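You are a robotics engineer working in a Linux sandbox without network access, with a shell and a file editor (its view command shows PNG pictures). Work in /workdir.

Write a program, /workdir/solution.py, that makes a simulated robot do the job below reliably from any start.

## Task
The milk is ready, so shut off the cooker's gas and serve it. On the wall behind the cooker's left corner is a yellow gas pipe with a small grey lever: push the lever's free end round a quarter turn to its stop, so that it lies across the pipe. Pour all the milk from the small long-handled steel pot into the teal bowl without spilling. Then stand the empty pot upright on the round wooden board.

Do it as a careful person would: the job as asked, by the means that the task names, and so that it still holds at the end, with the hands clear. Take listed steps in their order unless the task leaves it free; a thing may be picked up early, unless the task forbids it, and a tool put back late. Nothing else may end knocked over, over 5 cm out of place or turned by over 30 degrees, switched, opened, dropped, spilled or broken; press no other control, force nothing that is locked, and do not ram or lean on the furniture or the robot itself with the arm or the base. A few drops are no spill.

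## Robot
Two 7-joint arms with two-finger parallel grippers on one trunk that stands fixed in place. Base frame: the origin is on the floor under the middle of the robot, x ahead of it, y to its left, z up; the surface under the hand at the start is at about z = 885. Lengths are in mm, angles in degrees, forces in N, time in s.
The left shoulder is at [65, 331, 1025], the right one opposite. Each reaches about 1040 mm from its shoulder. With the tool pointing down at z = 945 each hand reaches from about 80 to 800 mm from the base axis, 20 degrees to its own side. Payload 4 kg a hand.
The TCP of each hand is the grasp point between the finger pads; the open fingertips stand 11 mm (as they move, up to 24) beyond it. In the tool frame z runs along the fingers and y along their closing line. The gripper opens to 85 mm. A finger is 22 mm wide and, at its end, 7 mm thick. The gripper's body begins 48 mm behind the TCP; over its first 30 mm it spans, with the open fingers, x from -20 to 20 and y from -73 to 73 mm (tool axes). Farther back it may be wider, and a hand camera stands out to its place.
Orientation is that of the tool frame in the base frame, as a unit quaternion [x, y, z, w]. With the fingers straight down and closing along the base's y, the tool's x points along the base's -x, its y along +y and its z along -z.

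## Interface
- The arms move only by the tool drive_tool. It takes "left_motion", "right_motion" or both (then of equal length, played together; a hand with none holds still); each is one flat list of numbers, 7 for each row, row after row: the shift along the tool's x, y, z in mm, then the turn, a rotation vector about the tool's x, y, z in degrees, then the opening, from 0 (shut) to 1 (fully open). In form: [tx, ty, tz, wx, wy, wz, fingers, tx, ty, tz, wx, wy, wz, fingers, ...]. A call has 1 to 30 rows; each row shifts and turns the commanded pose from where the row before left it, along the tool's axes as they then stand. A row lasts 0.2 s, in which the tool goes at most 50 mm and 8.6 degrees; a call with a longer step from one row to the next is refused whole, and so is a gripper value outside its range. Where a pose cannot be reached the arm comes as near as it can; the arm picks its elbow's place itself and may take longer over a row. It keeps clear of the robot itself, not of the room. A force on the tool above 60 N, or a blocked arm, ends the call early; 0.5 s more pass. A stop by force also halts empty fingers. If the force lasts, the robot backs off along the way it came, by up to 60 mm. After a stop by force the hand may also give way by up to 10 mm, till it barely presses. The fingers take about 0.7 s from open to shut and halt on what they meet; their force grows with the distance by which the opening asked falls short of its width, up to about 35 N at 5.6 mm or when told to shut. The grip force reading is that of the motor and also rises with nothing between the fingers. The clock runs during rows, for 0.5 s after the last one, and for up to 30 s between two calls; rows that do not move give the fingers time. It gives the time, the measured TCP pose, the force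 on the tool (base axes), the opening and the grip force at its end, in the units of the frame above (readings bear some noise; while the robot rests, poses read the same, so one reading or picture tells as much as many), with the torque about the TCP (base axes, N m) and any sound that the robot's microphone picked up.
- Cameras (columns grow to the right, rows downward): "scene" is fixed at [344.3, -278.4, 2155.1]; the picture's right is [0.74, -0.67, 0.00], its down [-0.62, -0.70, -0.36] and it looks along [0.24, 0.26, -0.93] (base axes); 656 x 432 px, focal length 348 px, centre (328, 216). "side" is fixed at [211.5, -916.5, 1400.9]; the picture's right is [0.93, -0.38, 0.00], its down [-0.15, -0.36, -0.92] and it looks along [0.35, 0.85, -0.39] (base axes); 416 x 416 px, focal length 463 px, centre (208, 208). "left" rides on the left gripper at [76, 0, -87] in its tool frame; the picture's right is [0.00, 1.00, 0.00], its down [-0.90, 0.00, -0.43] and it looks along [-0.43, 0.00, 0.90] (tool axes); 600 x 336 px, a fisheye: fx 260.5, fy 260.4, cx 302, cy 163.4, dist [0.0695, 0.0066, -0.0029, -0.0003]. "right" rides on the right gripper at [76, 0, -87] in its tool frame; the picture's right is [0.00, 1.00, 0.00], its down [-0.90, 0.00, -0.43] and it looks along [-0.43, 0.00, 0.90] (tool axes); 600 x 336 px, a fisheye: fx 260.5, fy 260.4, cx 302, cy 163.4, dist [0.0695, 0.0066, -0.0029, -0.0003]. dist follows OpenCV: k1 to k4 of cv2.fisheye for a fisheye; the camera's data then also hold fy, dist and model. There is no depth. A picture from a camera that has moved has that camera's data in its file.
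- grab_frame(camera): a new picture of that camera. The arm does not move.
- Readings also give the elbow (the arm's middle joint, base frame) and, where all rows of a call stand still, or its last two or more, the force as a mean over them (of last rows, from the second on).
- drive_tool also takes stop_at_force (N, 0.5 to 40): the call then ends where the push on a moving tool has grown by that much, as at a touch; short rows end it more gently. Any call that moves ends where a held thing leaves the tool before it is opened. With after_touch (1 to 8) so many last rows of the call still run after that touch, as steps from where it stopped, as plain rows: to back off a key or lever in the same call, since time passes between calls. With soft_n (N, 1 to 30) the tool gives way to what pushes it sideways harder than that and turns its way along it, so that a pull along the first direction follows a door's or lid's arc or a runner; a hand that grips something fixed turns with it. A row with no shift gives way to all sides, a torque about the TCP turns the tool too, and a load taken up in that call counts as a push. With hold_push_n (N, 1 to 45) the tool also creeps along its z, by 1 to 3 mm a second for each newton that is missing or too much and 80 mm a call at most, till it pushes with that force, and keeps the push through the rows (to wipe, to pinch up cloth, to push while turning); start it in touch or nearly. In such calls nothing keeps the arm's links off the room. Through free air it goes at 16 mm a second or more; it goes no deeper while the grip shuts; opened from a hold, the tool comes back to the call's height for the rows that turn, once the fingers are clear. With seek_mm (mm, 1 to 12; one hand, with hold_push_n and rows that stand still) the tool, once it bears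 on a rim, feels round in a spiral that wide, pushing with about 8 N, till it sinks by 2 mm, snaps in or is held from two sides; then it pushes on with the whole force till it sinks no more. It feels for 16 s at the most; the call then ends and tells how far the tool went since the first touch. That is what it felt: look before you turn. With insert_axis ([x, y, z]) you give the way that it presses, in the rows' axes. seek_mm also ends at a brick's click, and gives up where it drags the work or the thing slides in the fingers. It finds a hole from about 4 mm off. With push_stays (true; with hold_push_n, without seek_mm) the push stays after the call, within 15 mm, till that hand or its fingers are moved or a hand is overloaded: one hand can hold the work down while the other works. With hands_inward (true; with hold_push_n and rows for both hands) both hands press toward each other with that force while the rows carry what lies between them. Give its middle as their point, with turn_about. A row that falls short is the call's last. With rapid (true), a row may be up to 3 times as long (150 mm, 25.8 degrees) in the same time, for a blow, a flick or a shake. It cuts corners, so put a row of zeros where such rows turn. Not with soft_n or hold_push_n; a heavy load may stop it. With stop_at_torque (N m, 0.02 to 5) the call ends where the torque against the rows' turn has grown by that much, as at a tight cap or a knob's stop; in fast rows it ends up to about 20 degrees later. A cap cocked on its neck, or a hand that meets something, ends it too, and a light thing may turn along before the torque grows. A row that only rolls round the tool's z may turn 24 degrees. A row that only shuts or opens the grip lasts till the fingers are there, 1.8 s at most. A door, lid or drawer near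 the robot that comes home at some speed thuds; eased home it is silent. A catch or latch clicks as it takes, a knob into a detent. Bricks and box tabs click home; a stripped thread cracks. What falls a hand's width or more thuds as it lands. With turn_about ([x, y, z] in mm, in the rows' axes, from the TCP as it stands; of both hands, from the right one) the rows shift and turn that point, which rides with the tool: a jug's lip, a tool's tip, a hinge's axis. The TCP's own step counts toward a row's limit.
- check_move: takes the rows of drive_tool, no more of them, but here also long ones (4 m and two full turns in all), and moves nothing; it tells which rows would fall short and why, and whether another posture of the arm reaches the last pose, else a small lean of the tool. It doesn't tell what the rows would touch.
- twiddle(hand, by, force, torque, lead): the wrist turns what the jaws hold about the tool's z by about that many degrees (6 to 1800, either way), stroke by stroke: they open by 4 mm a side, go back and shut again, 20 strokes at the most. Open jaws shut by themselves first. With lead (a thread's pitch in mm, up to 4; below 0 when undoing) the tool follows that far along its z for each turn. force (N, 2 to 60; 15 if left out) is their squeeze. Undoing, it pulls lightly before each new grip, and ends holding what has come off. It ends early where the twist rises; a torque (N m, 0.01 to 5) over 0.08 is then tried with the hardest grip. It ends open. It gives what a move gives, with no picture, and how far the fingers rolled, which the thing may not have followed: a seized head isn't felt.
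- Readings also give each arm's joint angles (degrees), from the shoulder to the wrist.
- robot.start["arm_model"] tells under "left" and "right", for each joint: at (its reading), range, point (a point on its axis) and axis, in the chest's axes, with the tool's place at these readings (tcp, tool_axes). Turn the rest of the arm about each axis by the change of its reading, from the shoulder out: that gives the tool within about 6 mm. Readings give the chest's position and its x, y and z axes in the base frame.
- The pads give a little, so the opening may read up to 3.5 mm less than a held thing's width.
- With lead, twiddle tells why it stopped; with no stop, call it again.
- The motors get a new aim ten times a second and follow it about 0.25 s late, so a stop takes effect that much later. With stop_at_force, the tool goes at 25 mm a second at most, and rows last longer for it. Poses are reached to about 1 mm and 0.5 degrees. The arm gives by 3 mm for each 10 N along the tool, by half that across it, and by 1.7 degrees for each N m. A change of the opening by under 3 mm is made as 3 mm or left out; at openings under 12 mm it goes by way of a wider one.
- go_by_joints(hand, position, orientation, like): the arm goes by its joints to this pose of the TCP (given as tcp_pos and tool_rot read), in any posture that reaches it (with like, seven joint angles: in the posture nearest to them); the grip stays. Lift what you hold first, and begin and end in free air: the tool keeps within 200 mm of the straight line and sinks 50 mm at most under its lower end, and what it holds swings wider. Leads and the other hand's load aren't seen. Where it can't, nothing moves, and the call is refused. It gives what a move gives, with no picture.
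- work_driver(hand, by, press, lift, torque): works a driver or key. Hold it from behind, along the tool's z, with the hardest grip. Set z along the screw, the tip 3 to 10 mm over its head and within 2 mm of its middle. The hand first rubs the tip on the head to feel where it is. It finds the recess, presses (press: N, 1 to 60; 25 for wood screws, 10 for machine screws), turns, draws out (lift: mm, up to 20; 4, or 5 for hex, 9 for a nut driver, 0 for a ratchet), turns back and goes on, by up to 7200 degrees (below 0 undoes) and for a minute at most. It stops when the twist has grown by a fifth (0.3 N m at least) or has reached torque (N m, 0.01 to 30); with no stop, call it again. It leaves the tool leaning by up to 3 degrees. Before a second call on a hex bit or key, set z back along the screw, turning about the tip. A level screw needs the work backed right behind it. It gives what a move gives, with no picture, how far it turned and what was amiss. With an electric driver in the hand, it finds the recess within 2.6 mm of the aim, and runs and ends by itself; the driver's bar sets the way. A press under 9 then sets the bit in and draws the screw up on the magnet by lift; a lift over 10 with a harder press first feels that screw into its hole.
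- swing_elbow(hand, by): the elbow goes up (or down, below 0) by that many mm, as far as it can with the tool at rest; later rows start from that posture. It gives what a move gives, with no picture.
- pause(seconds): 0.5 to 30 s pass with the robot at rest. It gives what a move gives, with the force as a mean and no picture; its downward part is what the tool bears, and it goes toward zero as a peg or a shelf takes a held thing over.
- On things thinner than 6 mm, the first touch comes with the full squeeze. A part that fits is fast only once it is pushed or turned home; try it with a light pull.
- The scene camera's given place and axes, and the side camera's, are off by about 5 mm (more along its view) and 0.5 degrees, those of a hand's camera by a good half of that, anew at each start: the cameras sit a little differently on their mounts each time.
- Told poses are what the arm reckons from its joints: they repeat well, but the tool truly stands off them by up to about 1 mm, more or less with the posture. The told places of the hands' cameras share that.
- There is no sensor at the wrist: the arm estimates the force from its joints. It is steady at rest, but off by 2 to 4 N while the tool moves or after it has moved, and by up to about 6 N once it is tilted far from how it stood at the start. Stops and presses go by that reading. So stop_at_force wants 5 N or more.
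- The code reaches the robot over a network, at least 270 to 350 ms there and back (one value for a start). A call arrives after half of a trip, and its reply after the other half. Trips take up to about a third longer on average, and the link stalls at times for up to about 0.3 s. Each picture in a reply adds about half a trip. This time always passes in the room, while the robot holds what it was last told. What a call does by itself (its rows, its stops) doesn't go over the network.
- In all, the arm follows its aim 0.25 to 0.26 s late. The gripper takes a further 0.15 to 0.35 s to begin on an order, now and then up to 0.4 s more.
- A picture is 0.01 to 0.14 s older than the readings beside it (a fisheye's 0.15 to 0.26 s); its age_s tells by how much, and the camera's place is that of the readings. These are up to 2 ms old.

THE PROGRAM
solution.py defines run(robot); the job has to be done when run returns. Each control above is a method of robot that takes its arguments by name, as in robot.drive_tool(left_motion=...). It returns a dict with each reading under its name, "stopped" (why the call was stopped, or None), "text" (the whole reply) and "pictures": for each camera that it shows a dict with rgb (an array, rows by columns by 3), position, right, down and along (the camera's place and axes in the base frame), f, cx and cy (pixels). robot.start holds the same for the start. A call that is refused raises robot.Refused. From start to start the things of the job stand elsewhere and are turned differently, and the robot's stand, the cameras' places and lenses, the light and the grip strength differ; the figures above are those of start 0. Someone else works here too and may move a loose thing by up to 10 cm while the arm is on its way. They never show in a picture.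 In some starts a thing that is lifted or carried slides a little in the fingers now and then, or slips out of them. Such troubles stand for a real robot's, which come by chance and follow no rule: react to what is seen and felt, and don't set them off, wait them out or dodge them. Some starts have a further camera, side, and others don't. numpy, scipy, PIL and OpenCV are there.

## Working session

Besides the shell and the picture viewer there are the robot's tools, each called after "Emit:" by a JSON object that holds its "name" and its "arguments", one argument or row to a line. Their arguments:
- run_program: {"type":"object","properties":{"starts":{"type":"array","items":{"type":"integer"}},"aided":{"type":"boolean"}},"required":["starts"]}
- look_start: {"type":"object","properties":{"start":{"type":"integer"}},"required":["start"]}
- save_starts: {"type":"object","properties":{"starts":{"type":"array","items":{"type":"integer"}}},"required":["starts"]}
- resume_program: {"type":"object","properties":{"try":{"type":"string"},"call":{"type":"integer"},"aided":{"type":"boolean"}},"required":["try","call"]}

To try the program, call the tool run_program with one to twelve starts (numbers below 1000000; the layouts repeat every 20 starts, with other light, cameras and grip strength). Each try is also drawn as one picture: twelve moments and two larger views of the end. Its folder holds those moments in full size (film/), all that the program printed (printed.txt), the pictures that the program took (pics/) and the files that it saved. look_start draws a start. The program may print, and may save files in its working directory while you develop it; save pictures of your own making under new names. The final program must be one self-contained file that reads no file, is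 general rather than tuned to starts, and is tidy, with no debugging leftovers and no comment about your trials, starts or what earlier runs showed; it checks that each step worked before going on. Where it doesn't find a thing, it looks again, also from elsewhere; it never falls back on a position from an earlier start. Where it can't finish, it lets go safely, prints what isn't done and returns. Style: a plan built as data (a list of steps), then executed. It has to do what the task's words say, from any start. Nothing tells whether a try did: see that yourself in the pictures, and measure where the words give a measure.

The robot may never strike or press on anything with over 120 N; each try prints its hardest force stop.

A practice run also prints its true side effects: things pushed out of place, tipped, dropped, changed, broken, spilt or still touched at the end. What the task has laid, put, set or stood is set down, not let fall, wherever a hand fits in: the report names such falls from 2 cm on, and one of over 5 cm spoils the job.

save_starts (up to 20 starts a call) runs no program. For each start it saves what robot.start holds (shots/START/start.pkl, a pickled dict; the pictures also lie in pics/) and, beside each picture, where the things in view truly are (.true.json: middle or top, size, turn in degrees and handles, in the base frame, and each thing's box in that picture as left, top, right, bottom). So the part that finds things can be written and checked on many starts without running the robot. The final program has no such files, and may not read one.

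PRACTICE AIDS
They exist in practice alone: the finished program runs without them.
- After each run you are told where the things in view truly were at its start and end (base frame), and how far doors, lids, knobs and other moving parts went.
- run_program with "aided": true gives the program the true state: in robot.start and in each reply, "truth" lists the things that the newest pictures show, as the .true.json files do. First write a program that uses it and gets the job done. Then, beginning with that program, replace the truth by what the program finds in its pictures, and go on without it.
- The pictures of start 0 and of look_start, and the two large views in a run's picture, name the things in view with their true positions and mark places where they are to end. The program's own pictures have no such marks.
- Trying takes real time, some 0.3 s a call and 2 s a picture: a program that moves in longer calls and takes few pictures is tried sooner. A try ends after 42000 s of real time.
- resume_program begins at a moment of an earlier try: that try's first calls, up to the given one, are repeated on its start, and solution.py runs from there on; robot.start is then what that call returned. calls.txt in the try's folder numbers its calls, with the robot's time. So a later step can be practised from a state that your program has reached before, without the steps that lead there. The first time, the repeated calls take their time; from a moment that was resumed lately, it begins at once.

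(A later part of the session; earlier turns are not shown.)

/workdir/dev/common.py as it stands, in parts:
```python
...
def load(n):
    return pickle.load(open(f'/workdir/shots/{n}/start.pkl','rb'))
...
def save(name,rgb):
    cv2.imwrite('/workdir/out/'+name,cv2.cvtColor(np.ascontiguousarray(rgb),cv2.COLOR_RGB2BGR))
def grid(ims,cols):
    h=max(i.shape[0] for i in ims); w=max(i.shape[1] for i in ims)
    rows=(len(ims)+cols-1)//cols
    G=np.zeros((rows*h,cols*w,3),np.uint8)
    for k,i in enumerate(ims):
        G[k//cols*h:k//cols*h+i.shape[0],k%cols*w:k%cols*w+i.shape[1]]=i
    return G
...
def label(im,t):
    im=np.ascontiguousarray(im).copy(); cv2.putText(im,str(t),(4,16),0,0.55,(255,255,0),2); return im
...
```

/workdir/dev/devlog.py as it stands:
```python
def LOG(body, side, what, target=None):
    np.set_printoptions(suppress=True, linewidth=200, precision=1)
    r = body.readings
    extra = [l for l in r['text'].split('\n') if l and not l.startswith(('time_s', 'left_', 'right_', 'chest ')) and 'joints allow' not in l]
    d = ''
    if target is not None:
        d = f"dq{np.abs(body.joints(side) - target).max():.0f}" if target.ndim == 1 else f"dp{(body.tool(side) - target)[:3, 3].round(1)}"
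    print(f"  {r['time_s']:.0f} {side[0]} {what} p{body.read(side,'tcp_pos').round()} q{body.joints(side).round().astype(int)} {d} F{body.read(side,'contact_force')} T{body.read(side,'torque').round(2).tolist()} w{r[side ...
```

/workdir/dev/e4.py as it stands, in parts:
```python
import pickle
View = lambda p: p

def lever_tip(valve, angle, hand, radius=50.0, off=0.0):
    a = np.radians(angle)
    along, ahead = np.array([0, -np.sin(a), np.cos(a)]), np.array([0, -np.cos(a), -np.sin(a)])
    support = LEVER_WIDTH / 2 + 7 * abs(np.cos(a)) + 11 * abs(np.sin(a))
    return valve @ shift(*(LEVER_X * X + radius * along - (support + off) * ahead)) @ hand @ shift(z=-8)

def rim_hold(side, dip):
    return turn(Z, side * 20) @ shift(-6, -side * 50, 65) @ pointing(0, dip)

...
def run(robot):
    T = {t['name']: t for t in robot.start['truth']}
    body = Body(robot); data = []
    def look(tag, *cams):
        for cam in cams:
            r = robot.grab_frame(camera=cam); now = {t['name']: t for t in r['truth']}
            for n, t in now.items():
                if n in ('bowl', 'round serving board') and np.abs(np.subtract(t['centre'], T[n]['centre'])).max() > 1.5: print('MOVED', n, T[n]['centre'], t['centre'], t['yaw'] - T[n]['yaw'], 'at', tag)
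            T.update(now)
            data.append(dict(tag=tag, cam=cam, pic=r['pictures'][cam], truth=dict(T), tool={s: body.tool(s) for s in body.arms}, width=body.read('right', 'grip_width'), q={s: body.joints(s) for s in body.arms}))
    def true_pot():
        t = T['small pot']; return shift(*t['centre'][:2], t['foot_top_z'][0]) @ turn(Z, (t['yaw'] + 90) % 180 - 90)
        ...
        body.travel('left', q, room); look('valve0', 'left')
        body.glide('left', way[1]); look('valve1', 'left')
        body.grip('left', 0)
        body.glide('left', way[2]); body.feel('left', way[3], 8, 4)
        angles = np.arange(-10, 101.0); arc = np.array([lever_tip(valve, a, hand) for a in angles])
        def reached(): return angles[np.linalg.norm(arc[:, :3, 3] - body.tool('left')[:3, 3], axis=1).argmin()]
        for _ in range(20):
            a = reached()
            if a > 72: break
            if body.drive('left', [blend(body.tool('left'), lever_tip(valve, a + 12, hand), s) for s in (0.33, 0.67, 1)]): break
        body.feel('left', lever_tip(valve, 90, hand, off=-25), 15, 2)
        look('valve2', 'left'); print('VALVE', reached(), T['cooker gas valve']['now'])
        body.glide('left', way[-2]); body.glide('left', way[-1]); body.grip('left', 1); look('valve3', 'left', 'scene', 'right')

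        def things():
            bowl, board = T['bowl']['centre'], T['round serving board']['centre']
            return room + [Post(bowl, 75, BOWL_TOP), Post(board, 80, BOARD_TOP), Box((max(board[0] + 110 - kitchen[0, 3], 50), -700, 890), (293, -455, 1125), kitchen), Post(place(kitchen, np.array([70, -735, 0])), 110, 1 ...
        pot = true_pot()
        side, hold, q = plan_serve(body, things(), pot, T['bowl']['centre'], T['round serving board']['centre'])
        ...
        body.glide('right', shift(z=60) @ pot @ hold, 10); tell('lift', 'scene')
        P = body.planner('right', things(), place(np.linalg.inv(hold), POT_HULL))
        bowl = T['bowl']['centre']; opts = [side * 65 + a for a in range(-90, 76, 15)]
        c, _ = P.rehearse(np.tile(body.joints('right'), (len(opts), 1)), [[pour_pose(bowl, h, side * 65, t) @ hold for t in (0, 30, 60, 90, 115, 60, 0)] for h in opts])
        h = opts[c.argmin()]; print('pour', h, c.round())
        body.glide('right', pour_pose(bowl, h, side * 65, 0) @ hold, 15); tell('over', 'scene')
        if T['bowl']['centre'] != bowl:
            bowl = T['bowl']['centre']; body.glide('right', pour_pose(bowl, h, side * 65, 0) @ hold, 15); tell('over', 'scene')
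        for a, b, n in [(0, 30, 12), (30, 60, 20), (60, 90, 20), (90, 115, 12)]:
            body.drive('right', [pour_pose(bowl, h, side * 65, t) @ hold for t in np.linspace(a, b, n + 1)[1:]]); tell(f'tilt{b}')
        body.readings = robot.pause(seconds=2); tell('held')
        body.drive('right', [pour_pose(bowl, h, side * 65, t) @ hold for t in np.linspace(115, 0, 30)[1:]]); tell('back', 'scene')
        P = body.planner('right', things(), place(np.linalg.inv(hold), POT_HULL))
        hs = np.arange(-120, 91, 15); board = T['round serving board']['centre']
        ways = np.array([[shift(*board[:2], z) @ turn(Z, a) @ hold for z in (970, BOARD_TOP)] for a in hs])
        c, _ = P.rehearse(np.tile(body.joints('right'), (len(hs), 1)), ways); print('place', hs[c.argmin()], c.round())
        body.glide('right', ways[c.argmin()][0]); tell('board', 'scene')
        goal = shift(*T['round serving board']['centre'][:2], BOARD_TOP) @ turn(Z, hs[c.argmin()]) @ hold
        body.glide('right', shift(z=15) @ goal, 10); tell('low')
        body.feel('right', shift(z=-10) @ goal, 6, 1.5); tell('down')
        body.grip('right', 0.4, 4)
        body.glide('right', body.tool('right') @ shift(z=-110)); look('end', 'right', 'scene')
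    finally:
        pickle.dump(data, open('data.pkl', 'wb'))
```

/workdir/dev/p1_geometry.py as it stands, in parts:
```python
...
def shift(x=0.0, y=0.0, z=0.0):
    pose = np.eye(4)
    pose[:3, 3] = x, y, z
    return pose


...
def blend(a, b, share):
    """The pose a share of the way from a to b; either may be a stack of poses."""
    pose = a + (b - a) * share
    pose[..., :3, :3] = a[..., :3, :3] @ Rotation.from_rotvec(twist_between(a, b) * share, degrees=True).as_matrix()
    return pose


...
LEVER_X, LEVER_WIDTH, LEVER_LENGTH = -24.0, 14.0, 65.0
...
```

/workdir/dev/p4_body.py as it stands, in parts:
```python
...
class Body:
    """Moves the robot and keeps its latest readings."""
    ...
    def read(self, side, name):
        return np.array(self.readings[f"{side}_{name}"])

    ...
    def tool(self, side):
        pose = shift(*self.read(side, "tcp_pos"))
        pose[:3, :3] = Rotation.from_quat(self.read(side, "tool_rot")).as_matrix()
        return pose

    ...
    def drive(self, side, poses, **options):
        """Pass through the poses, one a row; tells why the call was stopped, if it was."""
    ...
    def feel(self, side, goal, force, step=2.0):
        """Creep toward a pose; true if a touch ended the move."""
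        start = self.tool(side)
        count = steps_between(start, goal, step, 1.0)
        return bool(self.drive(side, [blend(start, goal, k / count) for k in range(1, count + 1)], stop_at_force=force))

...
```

Emit:
{"name": "run_program", "arguments": {
  "starts": [0,13,16],
  "aided": true
}}

```text
start 0: the program ran to its end; ended at 143 s after 72 calls; force stops 0; side effects: none; picture: runs/008_start0/film.png
truly, at the start (base frame, mm): cooker gas valve middle [828.0, 510.0, 1035.0], turned to 90.0 degrees (shut 0.0, open 90.0); small pot middle [685.0, -40.0, 948.0], turned 0.0 degrees; bowl middle [398.0, -382.0, 922.0], turned 47.0 degrees; round serving board middle [621.0, -332.0, 898.0], turned -20.0 degrees; french door lever middle [220.0, 576.0, 930.0], turned to -0.0 degrees (shut 0.0, open 40.0); right french door middle [494.0, 605.0, 972.0], turned to 96.0 degrees (shut 0.0, open 100.0); front right burner knob middle [290.0, -100.0, 815.0], turned to 0.0 degrees (shut 0.0, open 160.0); ignition button middle [296.0, -30.0, 815.0], slid to -0.0 (shut 0.0, open 4.0); kettle lid middle [457.0, 243.0, 1022.0], turned 80.0 degrees; back right burner knob middle [290.0, 65.0, 815.0], turned to 0.0 degrees (shut 0.0, open 160.0); stove kettle middle [455.0, 230.0, 1002.0], turned 80.0 degrees
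truly, at the end (base frame, mm): cooker gas valve middle [828.0, 495.0, 1020.0], turned to -0.0 degrees (shut 0.0, open 90.0); small pot middle [623.0, -332.0, 939.0], turned -13.0 degrees; bowl middle [398.0, -382.0, 922.0], turned 47.0 degrees; round serving board middle [621.0, -332.0, 898.0], turned -20.0 degrees; oil bottle middle [776.0, -390.0, 1005.0], turned -90.0 degrees; right french door middle [494.0, 605.0, 972.0], turned to 96.0 degrees (shut 0.0, open 100.0); vinegar bottle middle [776.0, -460.0, 1000.0], turned -80.0 degrees; kettle lid middle [457.0, 243.0, 1022.0], turned 80.0 degrees; fig jam jar middle [796.0, -545.0, 947.0], turned -90.0 degrees; stove kettle middle [455.0, 230.0, 1002.0], turned 80.0 degrees; pudding box middle [671.0, -625.0, 945.0], turned -80.0 degrees; small basket middle [646.0, -635.0, 933.0], turned -90.0 degrees; hand cream tube middle [621.0, -645.0, 965.0], turned -90.0 degrees; front right burner knob middle [290.0, -100.0, 815.0], turned to 0.0 degrees (shut 0.0, open 160.0); ignition button middle [296.0, -30.0, 815.0], slid to -0.0 (shut 0.0, open 4.0)
truly, parts that move: cooker gas valve turns from 0 (shut) to 90 (open) degrees: 90 at the start, -0 to 90 on the way, -0 at the end; french door lever turns from 0 (shut) to 40 (open) degrees: -0 at the start, -0 to -0 on the way, -0 at the end; right french door turns from 0 (shut) to 100 (open) degrees: 96 at the start, 96 to 96 on the way, 96 at the end; front right burner knob turns from 0 (shut) to 160 (open) degrees: 0 at the start, 0 to 0 on the way, 0 at the end; ignition button slides from 0 (shut) to 4 (open) mm: -0 at the start, -0 to -0 on the way, -0 at the end; back right burner knob turns from 0 (shut) to 160 (open) degrees: 0 at the start, 0 to 0 on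 the way, 0 at the end; back left burner knob turns from 0 (shut) to 160 (open) degrees: 0 at the start, 0 to 0 on the way, 0 at the end; detergent pump slides from 0 (shut) to 12 (open) mm: -0 at the start, -0 to -0 on the way, -0 at the end
0.7  0.3 -5. ]
pour -110 [  inf   inf   inf 1048. 1073. 2405.   inf   inf   inf   inf   inf   inf]
  96 r drive27 p[ 466. -288. 1033.] q[   1   20  -40  102   47   80 -121] dp[ 0.8 -0.3  0.9] F[-0.9  1.  -3.5] T[0.15, -0.34, 0.31] w6.1 g34.7
POT over [ 2.4 -0.1 -2.3] tilt 2 0.0 w 6.1 F [-0.9  1.  -3.5]
  100 r drive12 p[ 461. -300. 1069.] q[-25  -2 -35 109  11  51 -87] dp[ 0.2 -0.3 -0.4] F[ 0.2  0.6 -3.1] T[0.02, 0.02, 0.04] w6.1 g34.7
POT tilt30 [ 2.1  0.9 -0.7] tilt 30 30.0 w 6.1 F [ 0.2  0.6 -3.1]
  106 r drive20 p[ 449. -331. 1078.] q[-31  -6  -4 120 -45  52 -27] dp[-0.5  0.  -0.2] F[ 0.   1.6 -3.3] T[-0.03, 0.08, 0.18] w6.1 g34.4
POT tilt60 [3.3 1.2 0.9] tilt 60 60.0 w 6.1 F [ 0.   1.6 -3.3]
  111 r drive20 p[ 434. -373. 1068.] q[-48  13   8 128 -69  79  11] dp[-0.1  0.6  0. ] F[-2.1  0.5 -2.3] T[0.01, 0.03, -0.11] w6.1 g34.4
POT tilt90 [3.9 0.8 1.6] tilt 90 90.0 w 6.1 F [-2.1  0.5 -2.3]
  115 r drive12 p[ 421. -410. 1054.] q[-59  36   7 128 -70  98  26] dp[ 0.3 -0.3 -0.1] F[-1.5  0.5 -2.2] T[-0.03, 0.36, -0.15] w6.1 g34.4
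POT tilt115 [3.4 0.4 2.4] tilt 114 115.0 w 6.1 F [-1.5  0.5 -2.2]
POT held [3.4 0.4 2.4] tilt 114 115.0 w 6.1 F [-1.6  0.5 -2.3]
  126 r drive29 p[ 466. -287. 1032.] q[   0   20  -42  102   48   80 -122] dp[0.3 0.4 0.1] F[-0.5  0.3 -1.3] T[0.29, -0.18, 0.11] w6.1 g33.9
POT back [ 1.8 -0.7 -1.5] tilt 2 0.0 w 6.1 F [-0.5  0.3 -1.3]
place -15 [  inf   inf   inf 2127. 1480. 1265. 1201. 1172. 1187. 1206. 1232. 1281. 1313. 1325. 1367.]
  130 r drive10 p[ 645. -288. 1034.] q[-10  31 -45  87  60  65 -87] dp[-0.1 -0.5 -1.1] F[-1.5  0.1 -2.2] T[0.25, -0.31, 0.3] w6.1 g33.6
POT board [ 2.2  0.3 -1.2] tilt 2 0.0 w 6.1 F [-1.5  0.1 -2.2]
  133 r drive6 p[ 644. -288.  986.] q[ -8  34 -42  92  64  60 -94] dp[-0.6  0.1 -0.2] F[-1.4  0.3 -0.4] T[0.38, -0.1, 0.34] w6.1 g33.9
POT low [ 2.7  0.  -1.5] tilt 2 0.0 w 6.1 F [-1.4  0.3 -0.4]
  137 r drive17 p[ 645. -287.  974.] q[ -8  34 -41  93  65  59 -96] dp[ 0.   0.4 12.7] F[-0.1  0.4 -0.6] T[0.28, 0.19, 0.27] w6.1 g34.0 stopped in row 12 (right hand): the force on the tool changed by as much as was asked; the commanded pose now lies on the row's line, as far along as the tool got
POT down [ 2.3  0.7 -1.6] tilt 2 0.0 w 6.1 F [-0.1  0.4 -0.6]
  139 r drive4 p[ 644. -288.  974.] q[ -8  34 -41  93  65  59 -96] dp[-0.6 -0.8  0.1] F[0.2 0.5 0.3] T[0.2, 0.14, 0.09] w34.0 g0.1
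  142 r drive7 p[ 592. -251. 1064.] q[ -6  25 -46  90  56  69 -90] dp[-0.5 -0.1  0.6] F[-1.2  1.2 -0.3] T[0.1, -0.02, 0.07] w34.0 g0.1

start 13: the program crashed; ended at 34 s after 16 calls; force stops 0; side effects: gas main cock is still touched; picture: runs/008_start13/film.png
truly, at the start (base frame, mm): cooker gas valve middle [778.0, 460.0, 1035.0], turned to 90.0 degrees (shut 0.0, open 90.0); small pot middle [635.0, -90.0, 948.0], turned 0.0 degrees; bowl middle [274.0, -330.0, 922.0], turned -90.0 degrees; round serving board middle [462.0, -394.0, 898.0], turned 170.0 degrees; kettle lid middle [407.0, 193.0, 1022.0], turned 80.0 degrees; stove kettle middle [405.0, 180.0, 1002.0], turned 80.0 degrees; front left burner knob middle [240.0, 180.0, 815.0], turned to 0.0 degrees (shut 0.0, open 160.0); back left burner knob middle [240.0, 110.0, 815.0], turned to 0.0 degrees (shut 0.0, open 160.0); ignition button middle [246.0, -80.0, 815.0], slid to -0.0 (shut 0.0, open 4.0); front right burner knob middle [240.0, -150.0, 815.0], turned to 0.0 degrees (shut 0.0, open 160.0); oven knob middle [240.0, 265.0, 815.0], turned to 0.0 degrees (shut 0.0, open 210.0); back right burner knob middle [240.0, 15.0, 815.0], turned to 0.0 degrees (shut 0.0, open 160.0)
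truly, at the end (base frame, mm): cooker gas valve middle [778.0, 450.0, 1031.0], turned to 47.6 degrees (shut 0.0, open 90.0); small pot middle [635.0, -90.0, 948.0], turned 0.0 degrees; bowl middle [274.0, -330.0, 922.0], turned -90.0 degrees; round serving board middle [462.0, -394.0, 898.0], turned 170.0 degrees; right french door middle [444.0, 555.0, 972.0], turned to 96.0 degrees (shut 0.0, open 100.0); kettle lid middle [407.0, 193.0, 1022.0], turned 80.0 degrees; stove kettle middle [405.0, 180.0, 1002.0], turned 80.0 degrees; ignition button middle [246.0, -80.0, 815.0], slid to -0.0 (shut 0.0, open 4.0); front right burner knob middle [240.0, -150.0, 815.0], turned to 0.0 degrees (shut 0.0, open 160.0); back right burner knob middle [240.0, 15.0, 815.0], turned to 0.0 degrees (shut 0.0, open 160.0)
truly, parts that move: cooker gas valve turns from 0 (shut) to 90 (open) degrees: 90 at the start, 47.6 to 90 on the way, 47.6 at the end; front left burner knob turns from 0 (shut) to 160 (open) degrees: 0 at the start, 0 to 0 on the way, 0 at the end; back left burner knob turns from 0 (shut) to 160 (open) degrees: 0 at the start, 0 to 0 on the way, 0 at the end; ignition button slides from 0 (shut) to 4 (open) mm: -0 at the start, -0 to -0 on the way, -0 at the end; front right burner knob turns from 0 (shut) to 160 (open) degrees: 0 at the start, 0 to 0 on the way, 0 at the end; oven knob turns from 0 (shut) to 210 (open) degrees: 0 at the start, 0 to 0 on the way, 0 at the end; back right burner knob turns from 0 (shut) to 160 (open) degrees: 0 at the start, 0 to 0 on the way, 0 at the end; right french door turns from 0 (shut) to 100 (open) degrees: 96 at the start, 96 to 96 on the way, 96 at the end
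-12   4] dp[-0.2 -0.1  0.5] F[-0.2 -0.3  4.9] T[-0.2, 0.74, -0.17] w0.0 g27.4
  18 l drive4 p[ 736.  468. 1090.] q[ 19  25  34 102 -22  -5   5] dp[-0.5  0.3  0.1] F[-0.1  1.2  4.1] T[-0.21, 0.55, -0.31] w0.0 g27.4
  20 l drive9 p[ 766.  480. 1074.] q[ 13  29  29  98 -20  -5   4] dp[0.  0.4 0.5] F[-1.5  2.2  6.4] T[-0.29, 0.65, -0.09] w0.0 g26.9
  22 l drive3 p[ 764.  479. 1074.] q[ 16  30  32  98 -22  -4   3] dp[-1.2 11.2 -0.6] F[ 0.8 12.3  4.4] T[-0.09, 0.61, 0.07] w0.0 g27.6
  23 l drive3 p[ 764.  479. 1074.] q[ 17  30  34  98 -22  -4   4] dp[-1.7 10.8 -0.4] F[ 1.9 23.3  3.8] T[-0.38, 0.74, -0.07] w0.0 g27.2
  25 l drive3 p[ 764.  478. 1075.] q[ 18  30  34  98 -22  -4   3] dp[-1.8 10.8 -0.5] F[ 0.9 32.9  1.4] T[-0.02, 0.75, -0.05] w0.0 g27.1
  26 l drive3 p[ 764.  468. 1075.] q[ 18  29  32  98 -22  -4   4] dp[-2.   0.6  0.1] F[-1.2 35.8  2.5] T[0.04, 0.67, -0.37] w0.0 g27.0
  28 l drive3 p[ 763.  460. 1074.] q[ 20  30  35  98 -23  -4   3] dp[-2.1  1.3 -2. ] F[-1.1  5.3  4.4] T[-0.27, 0.6, -0.4] w0.0 g27.3 stops so far: 1 stopped in row 3 (left hand): the arm was blocked (hand on something outside); the commanded pose is now the measured one
  31 l drive40 p[ 763.  460. 1074.] q[ 21  30  36  99 -23  -5   3] dp[-1.7 39.6 43.2] F[-1.6  4.6  4.7] T[-0.28, 0.57, -0.39] w0.0 g27.3 stops so far: 1 stopped in row 11 (left hand): the force on the tool changed by as much as was asked; the commanded pose now lies on the row's line, as far along as the tool got
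VALVE 15.0 67.1
  34 l drive4 p[ 762.  444. 1069.] q[ 30  34  46  99 -27  -4   0] dp[-3.2 37.  12.1] F[-0.4  4.9  7. ] T[-0.42, 0.81, -0.33] w0.0 g27.6 stops so far: 2 stopped in row 4 (left hand): the arm was blocked (hand on something outside); the commanded pose is now the measured one
Traceback (most recent call last):
  File "solution.py", line 492, in run
    body.glide('left', way[-2]); body.glide('left', way[-1]); body.grip('left', 1); look('valve3', 'left', 'scene', 'right')
    ~~~~~~~~~~^^^^^^^^^^^^^^^^^
  File "solution.py", line 389, in glide
    raise Trouble(f"the {side} arm was stopped: {self.readings['stopped']}")
<run_path>.Trouble: the left arm was stopped: stopped in row 4 (left hand): the arm was blocked (hand on something outside); the commanded pose is now the measured one

start 16: the program ran to its end; ended at 156 s after 74 calls; force stops 0; side effects: none; picture: runs/008_start16/film.png
truly, at the start (base frame, mm): cooker gas valve middle [978.0, 260.0, 1035.0], turned to 90.0 degrees (shut 0.0, open 90.0); small pot middle [835.0, -290.0, 948.0], turned 0.0 degrees; bowl middle [513.0, -583.0, 922.0], turned 113.0 degrees; round serving board middle [807.0, -560.0, 898.0], turned -90.0 degrees; french door lever middle [370.0, 326.0, 930.0], turned to -0.0 degrees (shut 0.0, open 40.0); kettle lid middle [607.0, -7.0, 1022.0], turned 80.0 degrees; back right burner knob middle [440.0, -185.0, 815.0], turned to 0.0 degrees (shut 0.0, open 160.0); right french door middle [644.0, 355.0, 972.0], turned to 96.0 degrees (shut 0.0, open 100.0); stove kettle middle [605.0, -20.0, 1002.0], turned 80.0 degrees; ignition button middle [446.0, -280.0, 815.0], slid to -0.0 (shut 0.0, open 4.0); back left burner knob middle [440.0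, -90.0, 815.0], turned to 0.0 degrees (shut 0.0, open 160.0); front right burner knob middle [440.0, -350.0, 815.0], turned to 0.0 degrees (shut 0.0, open 160.0); front left burner knob middle [440.0, -20.0, 815.0], turned to 0.0 degrees (shut 0.0, open 160.0)
truly, at the end (base frame, mm): cooker gas valve middle [978.0, 245.0, 1020.0], turned to -0.0 degrees (shut 0.0, open 90.0); small pot middle [821.0, -559.0, 939.0], turned 0.0 degrees; bowl middle [513.0, -583.0, 922.0], turned 113.0 degrees; round serving board middle [807.0, -560.0, 898.0], turned -90.0 degrees; oil bottle middle [947.0, -640.0, 1005.0], turned -90.0 degrees; right french door middle [644.0, 355.0, 972.0], turned to 96.0 degrees (shut 0.0, open 100.0); vinegar bottle middle [947.0, -710.0, 1000.0], turned -80.0 degrees; kettle lid middle [607.0, -7.0, 1022.0], turned 80.0 degrees; stove kettle middle [605.0, -20.0, 1002.0], turned 80.0 degrees; fig jam jar middle [967.0, -795.0, 947.0], turned -90.0 degrees; pudding box middle [842.0, -875.0, 945.0], turned -80.0 degrees; small basket middle [817.0, -885.0, 933.0], turned -90.0 degrees; hand cream tube middle [792.0, -895.0, 965.0], turned -90.0 degrees; front right burner knob middle [440.0, -350.0, 815.0], turned to 0.0 degrees (shut 0.0, open 160.0)
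truly, parts that move: cooker gas valve turns from 0 (shut) to 90 (open) degrees: 90 at the start, -0 to 90 on the way, -0 at the end; french door lever turns from 0 (shut) to 40 (open) degrees: -0 at the start, -0 to -0 on the way, -0 at the end; back right burner knob turns from 0 (shut) to 160 (open) degrees: 0 at the start, 0 to 0 on the way, 0 at the end; right french door turns from 0 (shut) to 100 (open) degrees: 96 at the start, 96 to 96 on the way, 96 at the end; ignition button slides from 0 (shut) to 4 (open) mm: -0 at the start, -0 to -0 on the way, -0 at the end; back left burner knob turns from 0 (shut) to 160 (open) degrees: 0 at the start, 0 to 0 on the way, 0 at the end; front right burner knob turns from 0 (shut) to 160 (open) degrees: 0 at the start, 0 to 0 on the way, 0 at the end; front left burner knob turns from 0 (shut) to 160 (open) degrees: 0 at the start, 0 to 0 on the way, 0 at the end
 w 6.0 F [ 1.7  0.2 -3.3]
pour -95 [1046.  962.  930.  899.  890. 1122.   inf   inf   inf   inf   inf   inf]
  108 r drive26 p[ 554. -476. 1034.] q[-43  23 -56 102  60  59 -88] dp[ 0.1 -1.5  1.5] F[ 2.5  1.3 -3.5] T[-0.1, 0.2, -0.24] w5.3 g42.1
POT over [ 6.6 -3.  -6.2] tilt 8 0.0 w 5.3 F [ 2.5  1.3 -3.5]
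  113 r drive12 p[ 553. -486. 1069.] q[-72  31 -77  91  32  58 -64] dp[ 0.   0.4 -0.1] F[ 1.8  0.6 -1.8] T[-0.01, 0.25, -0.11] w4.8 g42.2
POT tilt30 [ 6.7 -0.6 -6.8] tilt 27 30.0 w 4.8 F [ 1.8  0.6 -1.8]
  118 r drive20 p[ 550. -520. 1078.] q[-81  51 -84  79  18  68 -54] dp[-0.  -0.3 -0.4] F[ 1.   0.  -0.1] T[-0.25, 0.34, 0.29] w4.8 g41.5
POT tilt60 [ 6.6  2.3 -5.8] tilt 56 60.0 w 4.8 F [ 1.   0.  -0.1]
  124 r drive20 p[ 546. -565. 1068.] q[-83  71 -86  67   7  77 -49] dp[ 0.6  0.5 -0.4] F[-0.6 -0.9  0.6] T[-0.43, 0.07, 0.22] w4.8 g41.6
POT tilt90 [ 5.9  3.3 -3.8] tilt 84 90.0 w 4.8 F [-0.6 -0.9  0.6]
  127 r drive12 p[ 543. -605. 1054.] q[-82  87 -88  58  -3  85 -50] dp[ 0.3 -0.4  0.2] F[-1.7 -1.5  1.8] T[-0.54, 0.11, 0.3] w4.8 g41.7
POT tilt115 [ 5.2  5.  -2.8] tilt 109 115.0 w 4.8 F [-1.7 -1.5  1.8]
POT held [ 5.8  5.  -2.7] tilt 109 115.0 w 4.8 F [-1.9 -1.8  1.5]
  138 r drive29 p[ 554. -474. 1032.] q[-42  23 -55 102  59  59 -89] dp[ 0.2  0.9 -0.1] F[ 1.4  0.2 -0.2] T[0.12, 0.2, -0.2] w4.8 g41.1
POT back [ 6.7 -3.8 -5.5] tilt 10 0.0 w 4.8 F [ 1.4  0.2 -0.2]
place 0 [  inf   inf   inf   inf   inf   inf 1220. 1194. 1188. 1205. 1224. 1245. 1272.   inf   inf]
  143 r drive15 p[ 818. -510. 1035.] q[-32  54 -59  52  64  62 -36] dp[-0.4  0.5 -0.1] F[-0.8  0.3 -0.8] T[-0.01, -0.01, -0.14] w3.7 g39.5
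POT board [10.5 -0.5 -6.3] tilt 15 0.0 w 3.7 F [-0.8  0.3 -0.8]
  146 r drive6 p[ 819. -510.  988.] q[-33  56 -56  58  66  56 -40] dp[0.6 0.6 1.5] F[3.9 0.9 3.8] T[-0.14, 0.56, -0.15] w3.7 g40.0
POT low [ 8.8 -1.2 -6.3] tilt 15 0.0 w 3.7 F [3.9 0.9 3.8]
  149 r drive18 p[ 819. -511.  984.] q[-33  56 -56  58  66  56 -40] dp[ 0.5 -0.2 23.3] F[3.6 0.7 3.4] T[-0.1, 0.52, -0.18] w3.7 g40.3 stopped in row 8 (right hand): the force on the tool changed by as much as was asked; the commanded pose now lies on the row's line, as far along as the tool got
POT down [ 8.  -0.4 -4.2] tilt 12 1.0 w 3.7 F [3.6 0.7 3.4]
  152 r drive4 p[ 819. -511.  984.] q[-32  56 -56  58  66  56 -40] dp[0.  0.2 0.1] F[2.9 1.3 2.2] T[-0.05, 0.48, -0.17] w34.0 g0.0
  154 r drive7 p[ 759. -490. 1075.] q[-37  45 -61  64  60  62 -40] dp[-1.1 -1.   0.5] F[2.6 1.7 0. ] T[-0.23, 0.23, -0.32] w34.0 g0.0
```

```bash
cd /workdir; grep -v "r drive" runs/008_start16/printed.txt | cut -c1-200 | head -48; head -14 runs/008_start13/printed.txt | cut -c1-200
```

```text
  8 l leg p[ 450.  595. 1645.] q[ -20   -6   14   46   -2   57 -111] dq3 F[-6.6  2.   2.6] T[-0.3, 0.06, -0.77] w85.1 g0.0
  10 l leg p[ 334.  532. 1859.] q[-33 -10   3  36   0  38 -99] dq0 F[-8.3  2.9  1.6] T[-0.07, 0.72, -1.06] w85.1 g0.0
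  12 l leg p[ 243.  453. 1950.] q[-38 -13  -2  31   0  28 -92] dq1 F[-9.9  3.5  1.9] T[0.14, 1.26, -1.04] w85.1 g0.1
  14 l leg p[ 190.  290. 2026.] q[-49 -12 -25  26   3   7 -72] dq0 F[-11.2   2.9  -0.4] T[0.49, 1.61, -0.51] w85.1 g0.0
  17 l leg p[ 209.  182. 2022.] q[-67  -9 -64  29   4 -16 -36] dq2 F[-8.6  4.9 -2.4] T[0.63, 1.22, -0.14] w85.1 g0.0
  21 l leg p[ 610.  100. 1766.] q[-124  -13 -132   52   -6   -7   -7] dq6 F[-8.6  2.5  1.7] T[0.15, 0.94, -0.09] w85.1 g0.1
  23 l leg p[ 703.  127. 1682.] q[-134  -19 -135   54   -6   -6  -11] dq9 F[-10.9   3.2   1.1] T[0.21, 0.8, -0.21] w85.1 g0.0
  25 l leg p[ 881.  166. 1340.] q[-140  -40 -130   62  -13    1  -19] dq12 F[-8.   2.8  4.5] T[-0.06, 0.44, -0.49] w85.1 g0.0
  27 l leg p[ 886.  235. 1055.] q[-138  -57 -122   72  -41    8   -6] dq3 F[-5.   0.9  3.2] T[-0.3, 0.01, -0.21] w85.1 g0.0
  29 l drive3 p[ 910.  265. 1055.] q[-144  -57 -125   68  -41    8   -4] dp[-0.7  0.4  0.2] F[-6.   1.   3.9] T[-0.34, -0.01, -0.25] w85.1 g0.1
  32 l drive2 p[ 910.  265. 1056.] q[-144  -57 -125   68  -41    8   -4] dp[-0.1 -0.2  0.3] F[-5.9  0.9  3.8] T[-0.35, -0.02, -0.25] w0.0 g22.8
  34 l drive3 p[ 934.  271. 1086.] q[-147  -58 -121   58  -40   16   -7] dp[ 0.6 -0.1 -0.4] F[-7.   1.4  3.8] T[-0.3, -0.06, -0.44] w0.0 g22.7
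  37 l drive9 p[ 965.  280. 1073.] q[-151  -63 -120   50  -41   19  -10] dp[-0.3 -0.4  0.1] F[-7.5  1.8  3.9] T[-0.28, 0.01, -0.25] w0.0 g22.8
  38 l drive3 p[ 965.  280. 1073.] q[-151  -63 -119   50  -41   19  -10] dp[-0.3 11.  -0.9] F[-6.7 10.6  3.7] T[-0.35, 0.0, -0.25] w0.0 g23.0
  40 l drive3 p[ 964.  279. 1073.] q[-151  -63 -120   50  -38   20  -13] dp[-0.4 11.4 -1. ] F[-9.4 18.1  3.6] T[-0.25, 0.01, -0.28] w0.0 g22.9
  41 l drive3 p[ 964.  271. 1074.] q[-150  -63 -120   50  -38   20  -13] dp[-0.4  3.4 -0.4] F[-8.9 19.5  4. ] T[-0.14, 0.04, -0.14] w0.0 g22.7
  43 l drive3 p[ 965.  264. 1074.] q[-150  -64 -119   49  -38   21  -14] dp[-0.1  1.4 -1.7] F[-9.4 21.7  2.2] T[-0.13, 0.15, -0.32] w0.0 g23.3
  44 l drive3 p[ 966.  248. 1080.] q[-149  -64 -118   48  -38   22  -15] dp[ 0.8 -6.8  4.3] F[-7.6 16.7  5. ] T[-0.06, 0.02, -0.16] w0.0 g23.1
  46 l drive3 p[ 966.  241. 1077.] q[-148  -65 -116   47  -38   23  -19] dp[0.6 2.4 4.1] F[-5.8 17.4  6.6] T[-0.06, -0.2, 0.08] w0.0 g23.3
  47 l drive3 p[ 965.  228. 1073.] q[-147  -66 -115   47  -38   23  -20] dp[ 0.  -4.   2.7] F[-4.9 14.7 10. ] T[-0.18, -0.17, 0.06] w0.0 g23.2
  49 l drive3 p[ 965.  222. 1067.] q[-147  -67 -114   46  -38   23  -21] dp[0.1 0.1 4.2] F[-3.4 14.9 12.1] T[-0.19, -0.2, 0.08] w0.0 g23.2
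  50 l drive3 p[ 965.  212. 1061.] q[-146  -67 -114   46  -38   23  -21] dp[ 0.4 -4.   5. ] F[-1.2 12.5 15.7] T[-0.05, -0.23, -0.05] w0.0 g22.3
  52 l drive3 p[ 965.  204. 1050.] q[-145  -69 -113   46  -38   23  -23] dp[ 0.5 -6.7  3.7] F[ 1.3 10.  18.9] T[-0.07, -0.25, -0.24] w0.0 g33.9
  56 l drive18 p[ 966.  201. 1044.] q[-144  -70 -112   48  -39   20  -23] dp[ 0.8 -6.9 28.2] F[-4.5  1.2  5.4] T[-0.19, 0.16, -0.29] w0.0 g22.6 stopped in row 15 (left hand): the force on the tool cha
VALVE 89.0 -0.0
  58 l drive2 p[ 964.  210. 1055.] q[-146  -68 -112   45  -39   25  -23] dp[-0.5  1.7 -1.1] F[-6.4  0.3  3.8] T[-0.24, 0.01, -0.23] w0.0 g22.9
  60 l drive6 p[ 886.  234. 1056.] q[-138  -57 -121   71  -39    9   -9] dp[ 0.4 -1.5  0.6] F[-4.5  1.6  3. ] T[-0.19, 0.01, -0.26] w0.0 g23.4
  62 l drive2 p[ 886.  235. 1056.] q[-138  -57 -121   71  -39    9   -9] dp[0.1 1.1 0.1] F[-5.2  0.8  2.5] T[-0.2, -0.15, -0.18] w85.1 g0.1
1 40 1012.0 125.0 [ 21.  42.  64.  86. -91.  63.  86.] 20 54
1 55 1176.0 91.0 [  8.  40.  37.  60. -49.  62.  51.] 35 53
-1 40 1558.0 867.0 [-12.  57. -79.  78. -74. -83.  93.] -95 46
-1 55 987.0 105.0 [ -4.  51. -60.  52.  73.  77. -62.] -95 63
  83 r leg p[ 737. -229. 1116.] q[  1  40 -45  55  60  78 -30] dq5 F[0.5 0.5 1.3] T[-0.04, 0.15, -0.06] w85.1 g0.1
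  86 r leg p[ 787. -219. 1070.] q[ -3  50 -56  52  70  75 -61] dq4 F[1.6 1.9 1.4] T[-0.26, 0.31, -0.29] w85.1 g0.0
POT shut [ 1.4  2.5 -0.9] tilt 0 0.0 w 6.0 F [2.6 0.3 3. ]
POT lift [ 2.1  1.9 -1.9] tilt 2 0.0 w 6.0 F [ 1.7  0.2 -3.3]
pour -95 [1046.  962.  930.  899.  890. 1122.   inf   inf   inf   inf   inf   inf]
POT over [ 6.6 -3.  -6.2] tilt 8 0.0 w 5.3 F [ 2.5  1.3 -3.5]
POT tilt30 [ 6.7 -0.6 -6.8] tilt 27 30.0 w 4.8 F [ 1.8  0.6 -1.8]
POT tilt60 [ 6.6  2.3 -5.8] tilt 56 60.0 w 4.8 F [ 1.   0.  -0.1]
POT tilt90 [ 5.9  3.3 -3.8] tilt 84 90.0 w 4.8 F [-0.6 -0.9  0.6]
POT tilt115 [ 5.2  5.  -2.8] tilt 109 115.0 w 4.8 F [-1.7 -1.5  1.8]
POT held [ 5.8  5.  -2.7] tilt 109 115.0 w 4.8 F [-1.9 -1.8  1.5]
POT back [ 6.7 -3.8 -5.5] tilt 10 0.0 w 4.8 F [ 1.4  0.2 -0.2]
place 0 [  inf   inf   inf   inf   inf   inf 1220. 1194. 1188. 1205. 1224. 1245. 1272.   inf   inf]
POT board [10.5 -0.5 -6.3] tilt 15 0.0 w 3.7 F [-0.8  0.3 -0.8]
POT low [ 8.8 -1.2 -6.3] tilt 15 0.0 w 3.7 F [3.9 0.9 3.8]
POT down [ 8.  -0.4 -4.2] tilt 12 1.0 w 3.7 F [3.6 0.7 3.4]
  6 l leg p[ 578.  168. 1134.] q[ 26   9  14  90 -10  50  88] dq2 F[-0.9 -1.5  2. ] T[0.22, 0.03, -0.01] w85.1 g0.0
  11 l leg p[ 686.  435. 1055.] q[ 27  23  37 115 -25 -14   6] dq1 F[1. 0. 5.] T[-0.2, 0.7, -0.08] w85.1 g0.0
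  13 l drive3 p[ 712.  465. 1055.] q[ 18  25  31 110 -21 -12   4] dp[ 0.5  0.  -0.4] F[-0.2 -0.1  5.2] T[-0.28, 0.77, -0.14] w85.1 g0.1
  16 l drive2 p[ 711.  465. 1055.] q[ 18  25  31 110 -21 -12   4] dp[-0.2 -0.1  0.5] F[-0.2 -0.3  4.9] T[-0.2, 0.74, -0.17] w0.0 g27.4
  18 l drive4 p[ 736.  468. 1090.] q[ 19  25  34 102 -22  -5   5] dp[-0.5  0.3  0.1] F[-0.1  1.2  4.1] T[-0.21, 0.55, -0.31] w0.0 g27.4
  20 l drive9 p[ 766.  480. 1074.] q[ 13  29  29  98 -20  -5   4] dp[0.  0.4 0.5] F[-1.5  2.2  6.4] T[-0.29, 0.65, -0.09] w0.0 g26.9
  22 l drive3 p[ 764.  479. 1074.] q[ 16  30  32  98 -22  -4   3] dp[-1.2 11.2 -0.6] F[ 0.8 12.3  4.4] T[-0.09, 0.61, 0.07] w0.0 g27.6
  23 l drive3 p[ 764.  479. 1074.] q[ 17  30  34  98 -22  -4   4] dp[-1.7 10.8 -0.4] F[ 1.9 23.3  3.8] T[-0.38, 0.74, -0.07] w0.0 g27.2
  25 l drive3 p[ 764.  478. 1075.] q[ 18  30  34  98 -22  -4   3] dp[-1.8 10.8 -0.5] F[ 0.9 32.9  1.4] T[-0.02, 0.75, -0.05] w0.0 g27.1
  26 l drive3 p[ 764.  468. 1075.] q[ 18  29  32  98 -22  -4   4] dp[-2.   0.6  0.1] F[-1.2 35.8  2.5] T[0.04, 0.67, -0.37] w0.0 g27.0
  28 l drive3 p[ 763.  460. 1074.] q[ 20  30  35  98 -23  -4   3] dp[-2.1  1.3 -2. ] F[-1.1  5.3  4.4] T[-0.27, 0.6, -0.4] w0.0 g27.3 stops so far: 1 stopped in row 3 (left hand): the arm was blocked 
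  31 l drive40 p[ 763.  460. 1074.] q[ 21  30  36  99 -23  -5   3] dp[-1.7 39.6 43.2] F[-1.6  4.6  4.7] T[-0.28, 0.57, -0.39] w0.0 g27.3 stops so far: 1 stopped in row 11 (left hand): the force on the
VALVE 15.0 67.1
  34 l drive4 p[ 762.  444. 1069.] q[ 30  34  46  99 -27  -4   0] dp[-3.2 37.  12.1] F[-0.4  4.9  7. ] T[-0.42, 0.81, -0.33] w0.0 g27.6 stops so far: 2 stopped in row 4 (left hand): the arm was blocke
```

```bash
cd /workdir/dev; cat >> common.py <<'EOF'
def data(run): return pickle.load(open(glob.glob(f'/workdir/runs/{run}*/data.pkl')[0],'rb'))
EOF
python -c "
from common import *
D=[d for d in data('008_start16') if d['cam']=='right'][2:]
print([d['tag'] for d in D])
save('a.png',cv2.resize(grid([label(d['pic']['rgb'],d['tag']) for d in D[:16]],4),None,fx=.8,fy=.8,interpolation=cv2.INTER_AREA))"
```

```text
['pot110', 'pot50', 'shut', 'lift', 'over', 'tilt30', 'tilt60', 'tilt90', 'tilt115', 'held', 'back', 'board', 'low', 'down', 'end']
```

View /workdir/out/a.png

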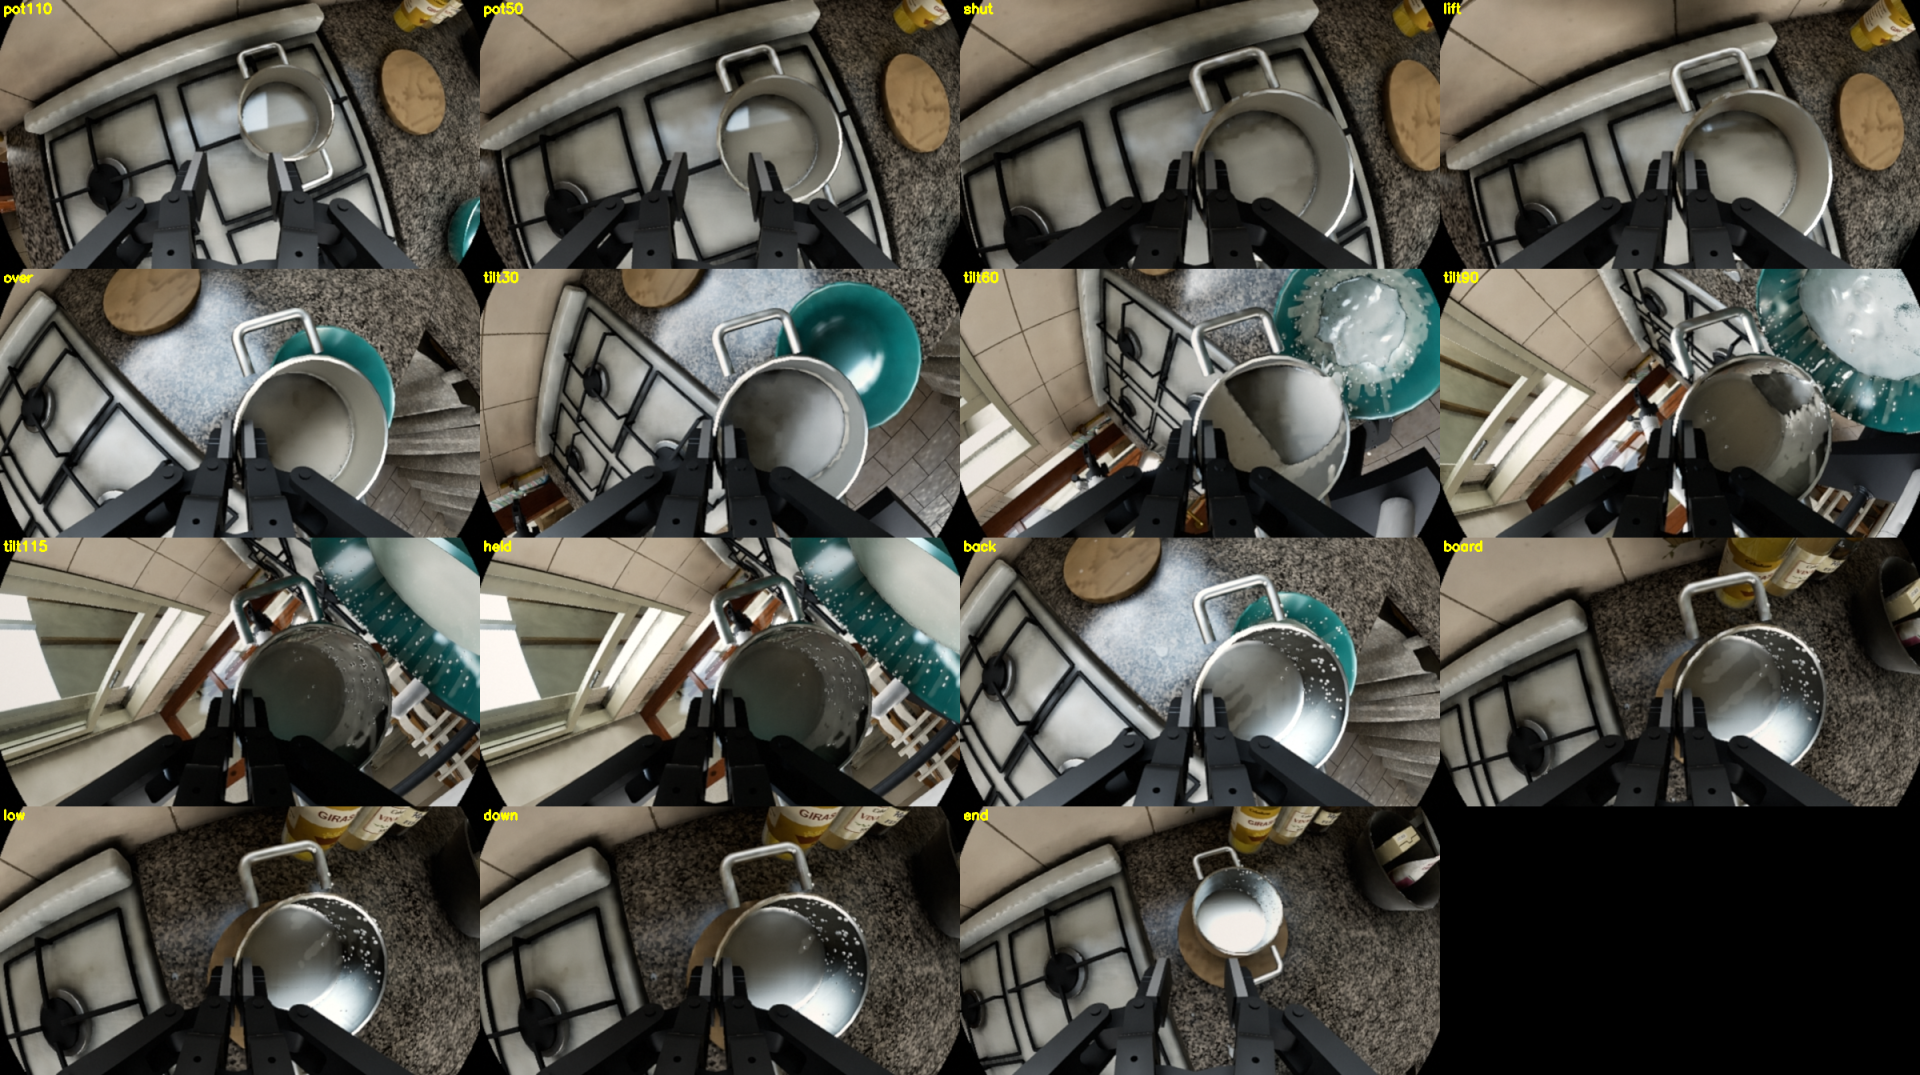

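```bash
cd /workdir/dev
python - <<'EOF'
s=open('e4.py').read()
s=s.replace('''    support = LEVER_WIDTH / 2 + 7 * abs(np.cos(a)) + 11 * abs(np.sin(a))
    return valve @ shift(*(LEVER_X * X + radius * along - (support + off) * ahead)) @ hand @ shift(z=-8)''','''    return valve @ shift(*(radius * along - (LEVER_WIDTH / 2 + off) * ahead)) @ shift(LEVER_X, 13, 13) @ hand @ shift(z=-10)''').replace('radius=50.0','radius=55.0')
s=s.replace('''            if a > 72: break
            if body.drive('left', [blend(body.tool('left'), lever_tip(valve, a + 12, hand), s) for s in (0.33, 0.67, 1)]): break
        body.feel('left', lever_tip(valve, 90, hand, off=-25), 15, 2)''','''            if a > 74: break
            body.drive('left', [blend(body.tool('left'), lever_tip(valve, a + 10, hand), s) for s in (0.33, 0.67, 1)])
        for f in (15, 30, 40):
            body.feel('left', lever_tip(valve, 90, hand, off=-25), f, 2)
            if reached() > 86: break''')
s=s.replace('shift(-6, -side * 50, 65)','shift(-6, -side * 50, 62)')
s=s.replace('''    finally:
''','''    finally:
        sys.stdout = out; open('log.txt', 'w').write(buf.getvalue())
''').replace('''    body = Body(robot); data = []
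''','''    body = Body(robot); data = []; out = sys.stdout; sys.stdout = buf = io.StringIO()
''').replace('import pickle','import pickle, sys, io')
s=s.replace("(0, 30, 12), (30, 60, 20), (60, 90, 20), (90, 115, 12)","(0, 35, 14), (35, 60, 25), (60, 90, 22), (90, 115, 12)")
open('e4.py','w').write(s)
EOF
cat p1_geometry.py p2_arms.py p4_body.py devlog.py e4.py > ../solution.py
```

```text
(no output)
```

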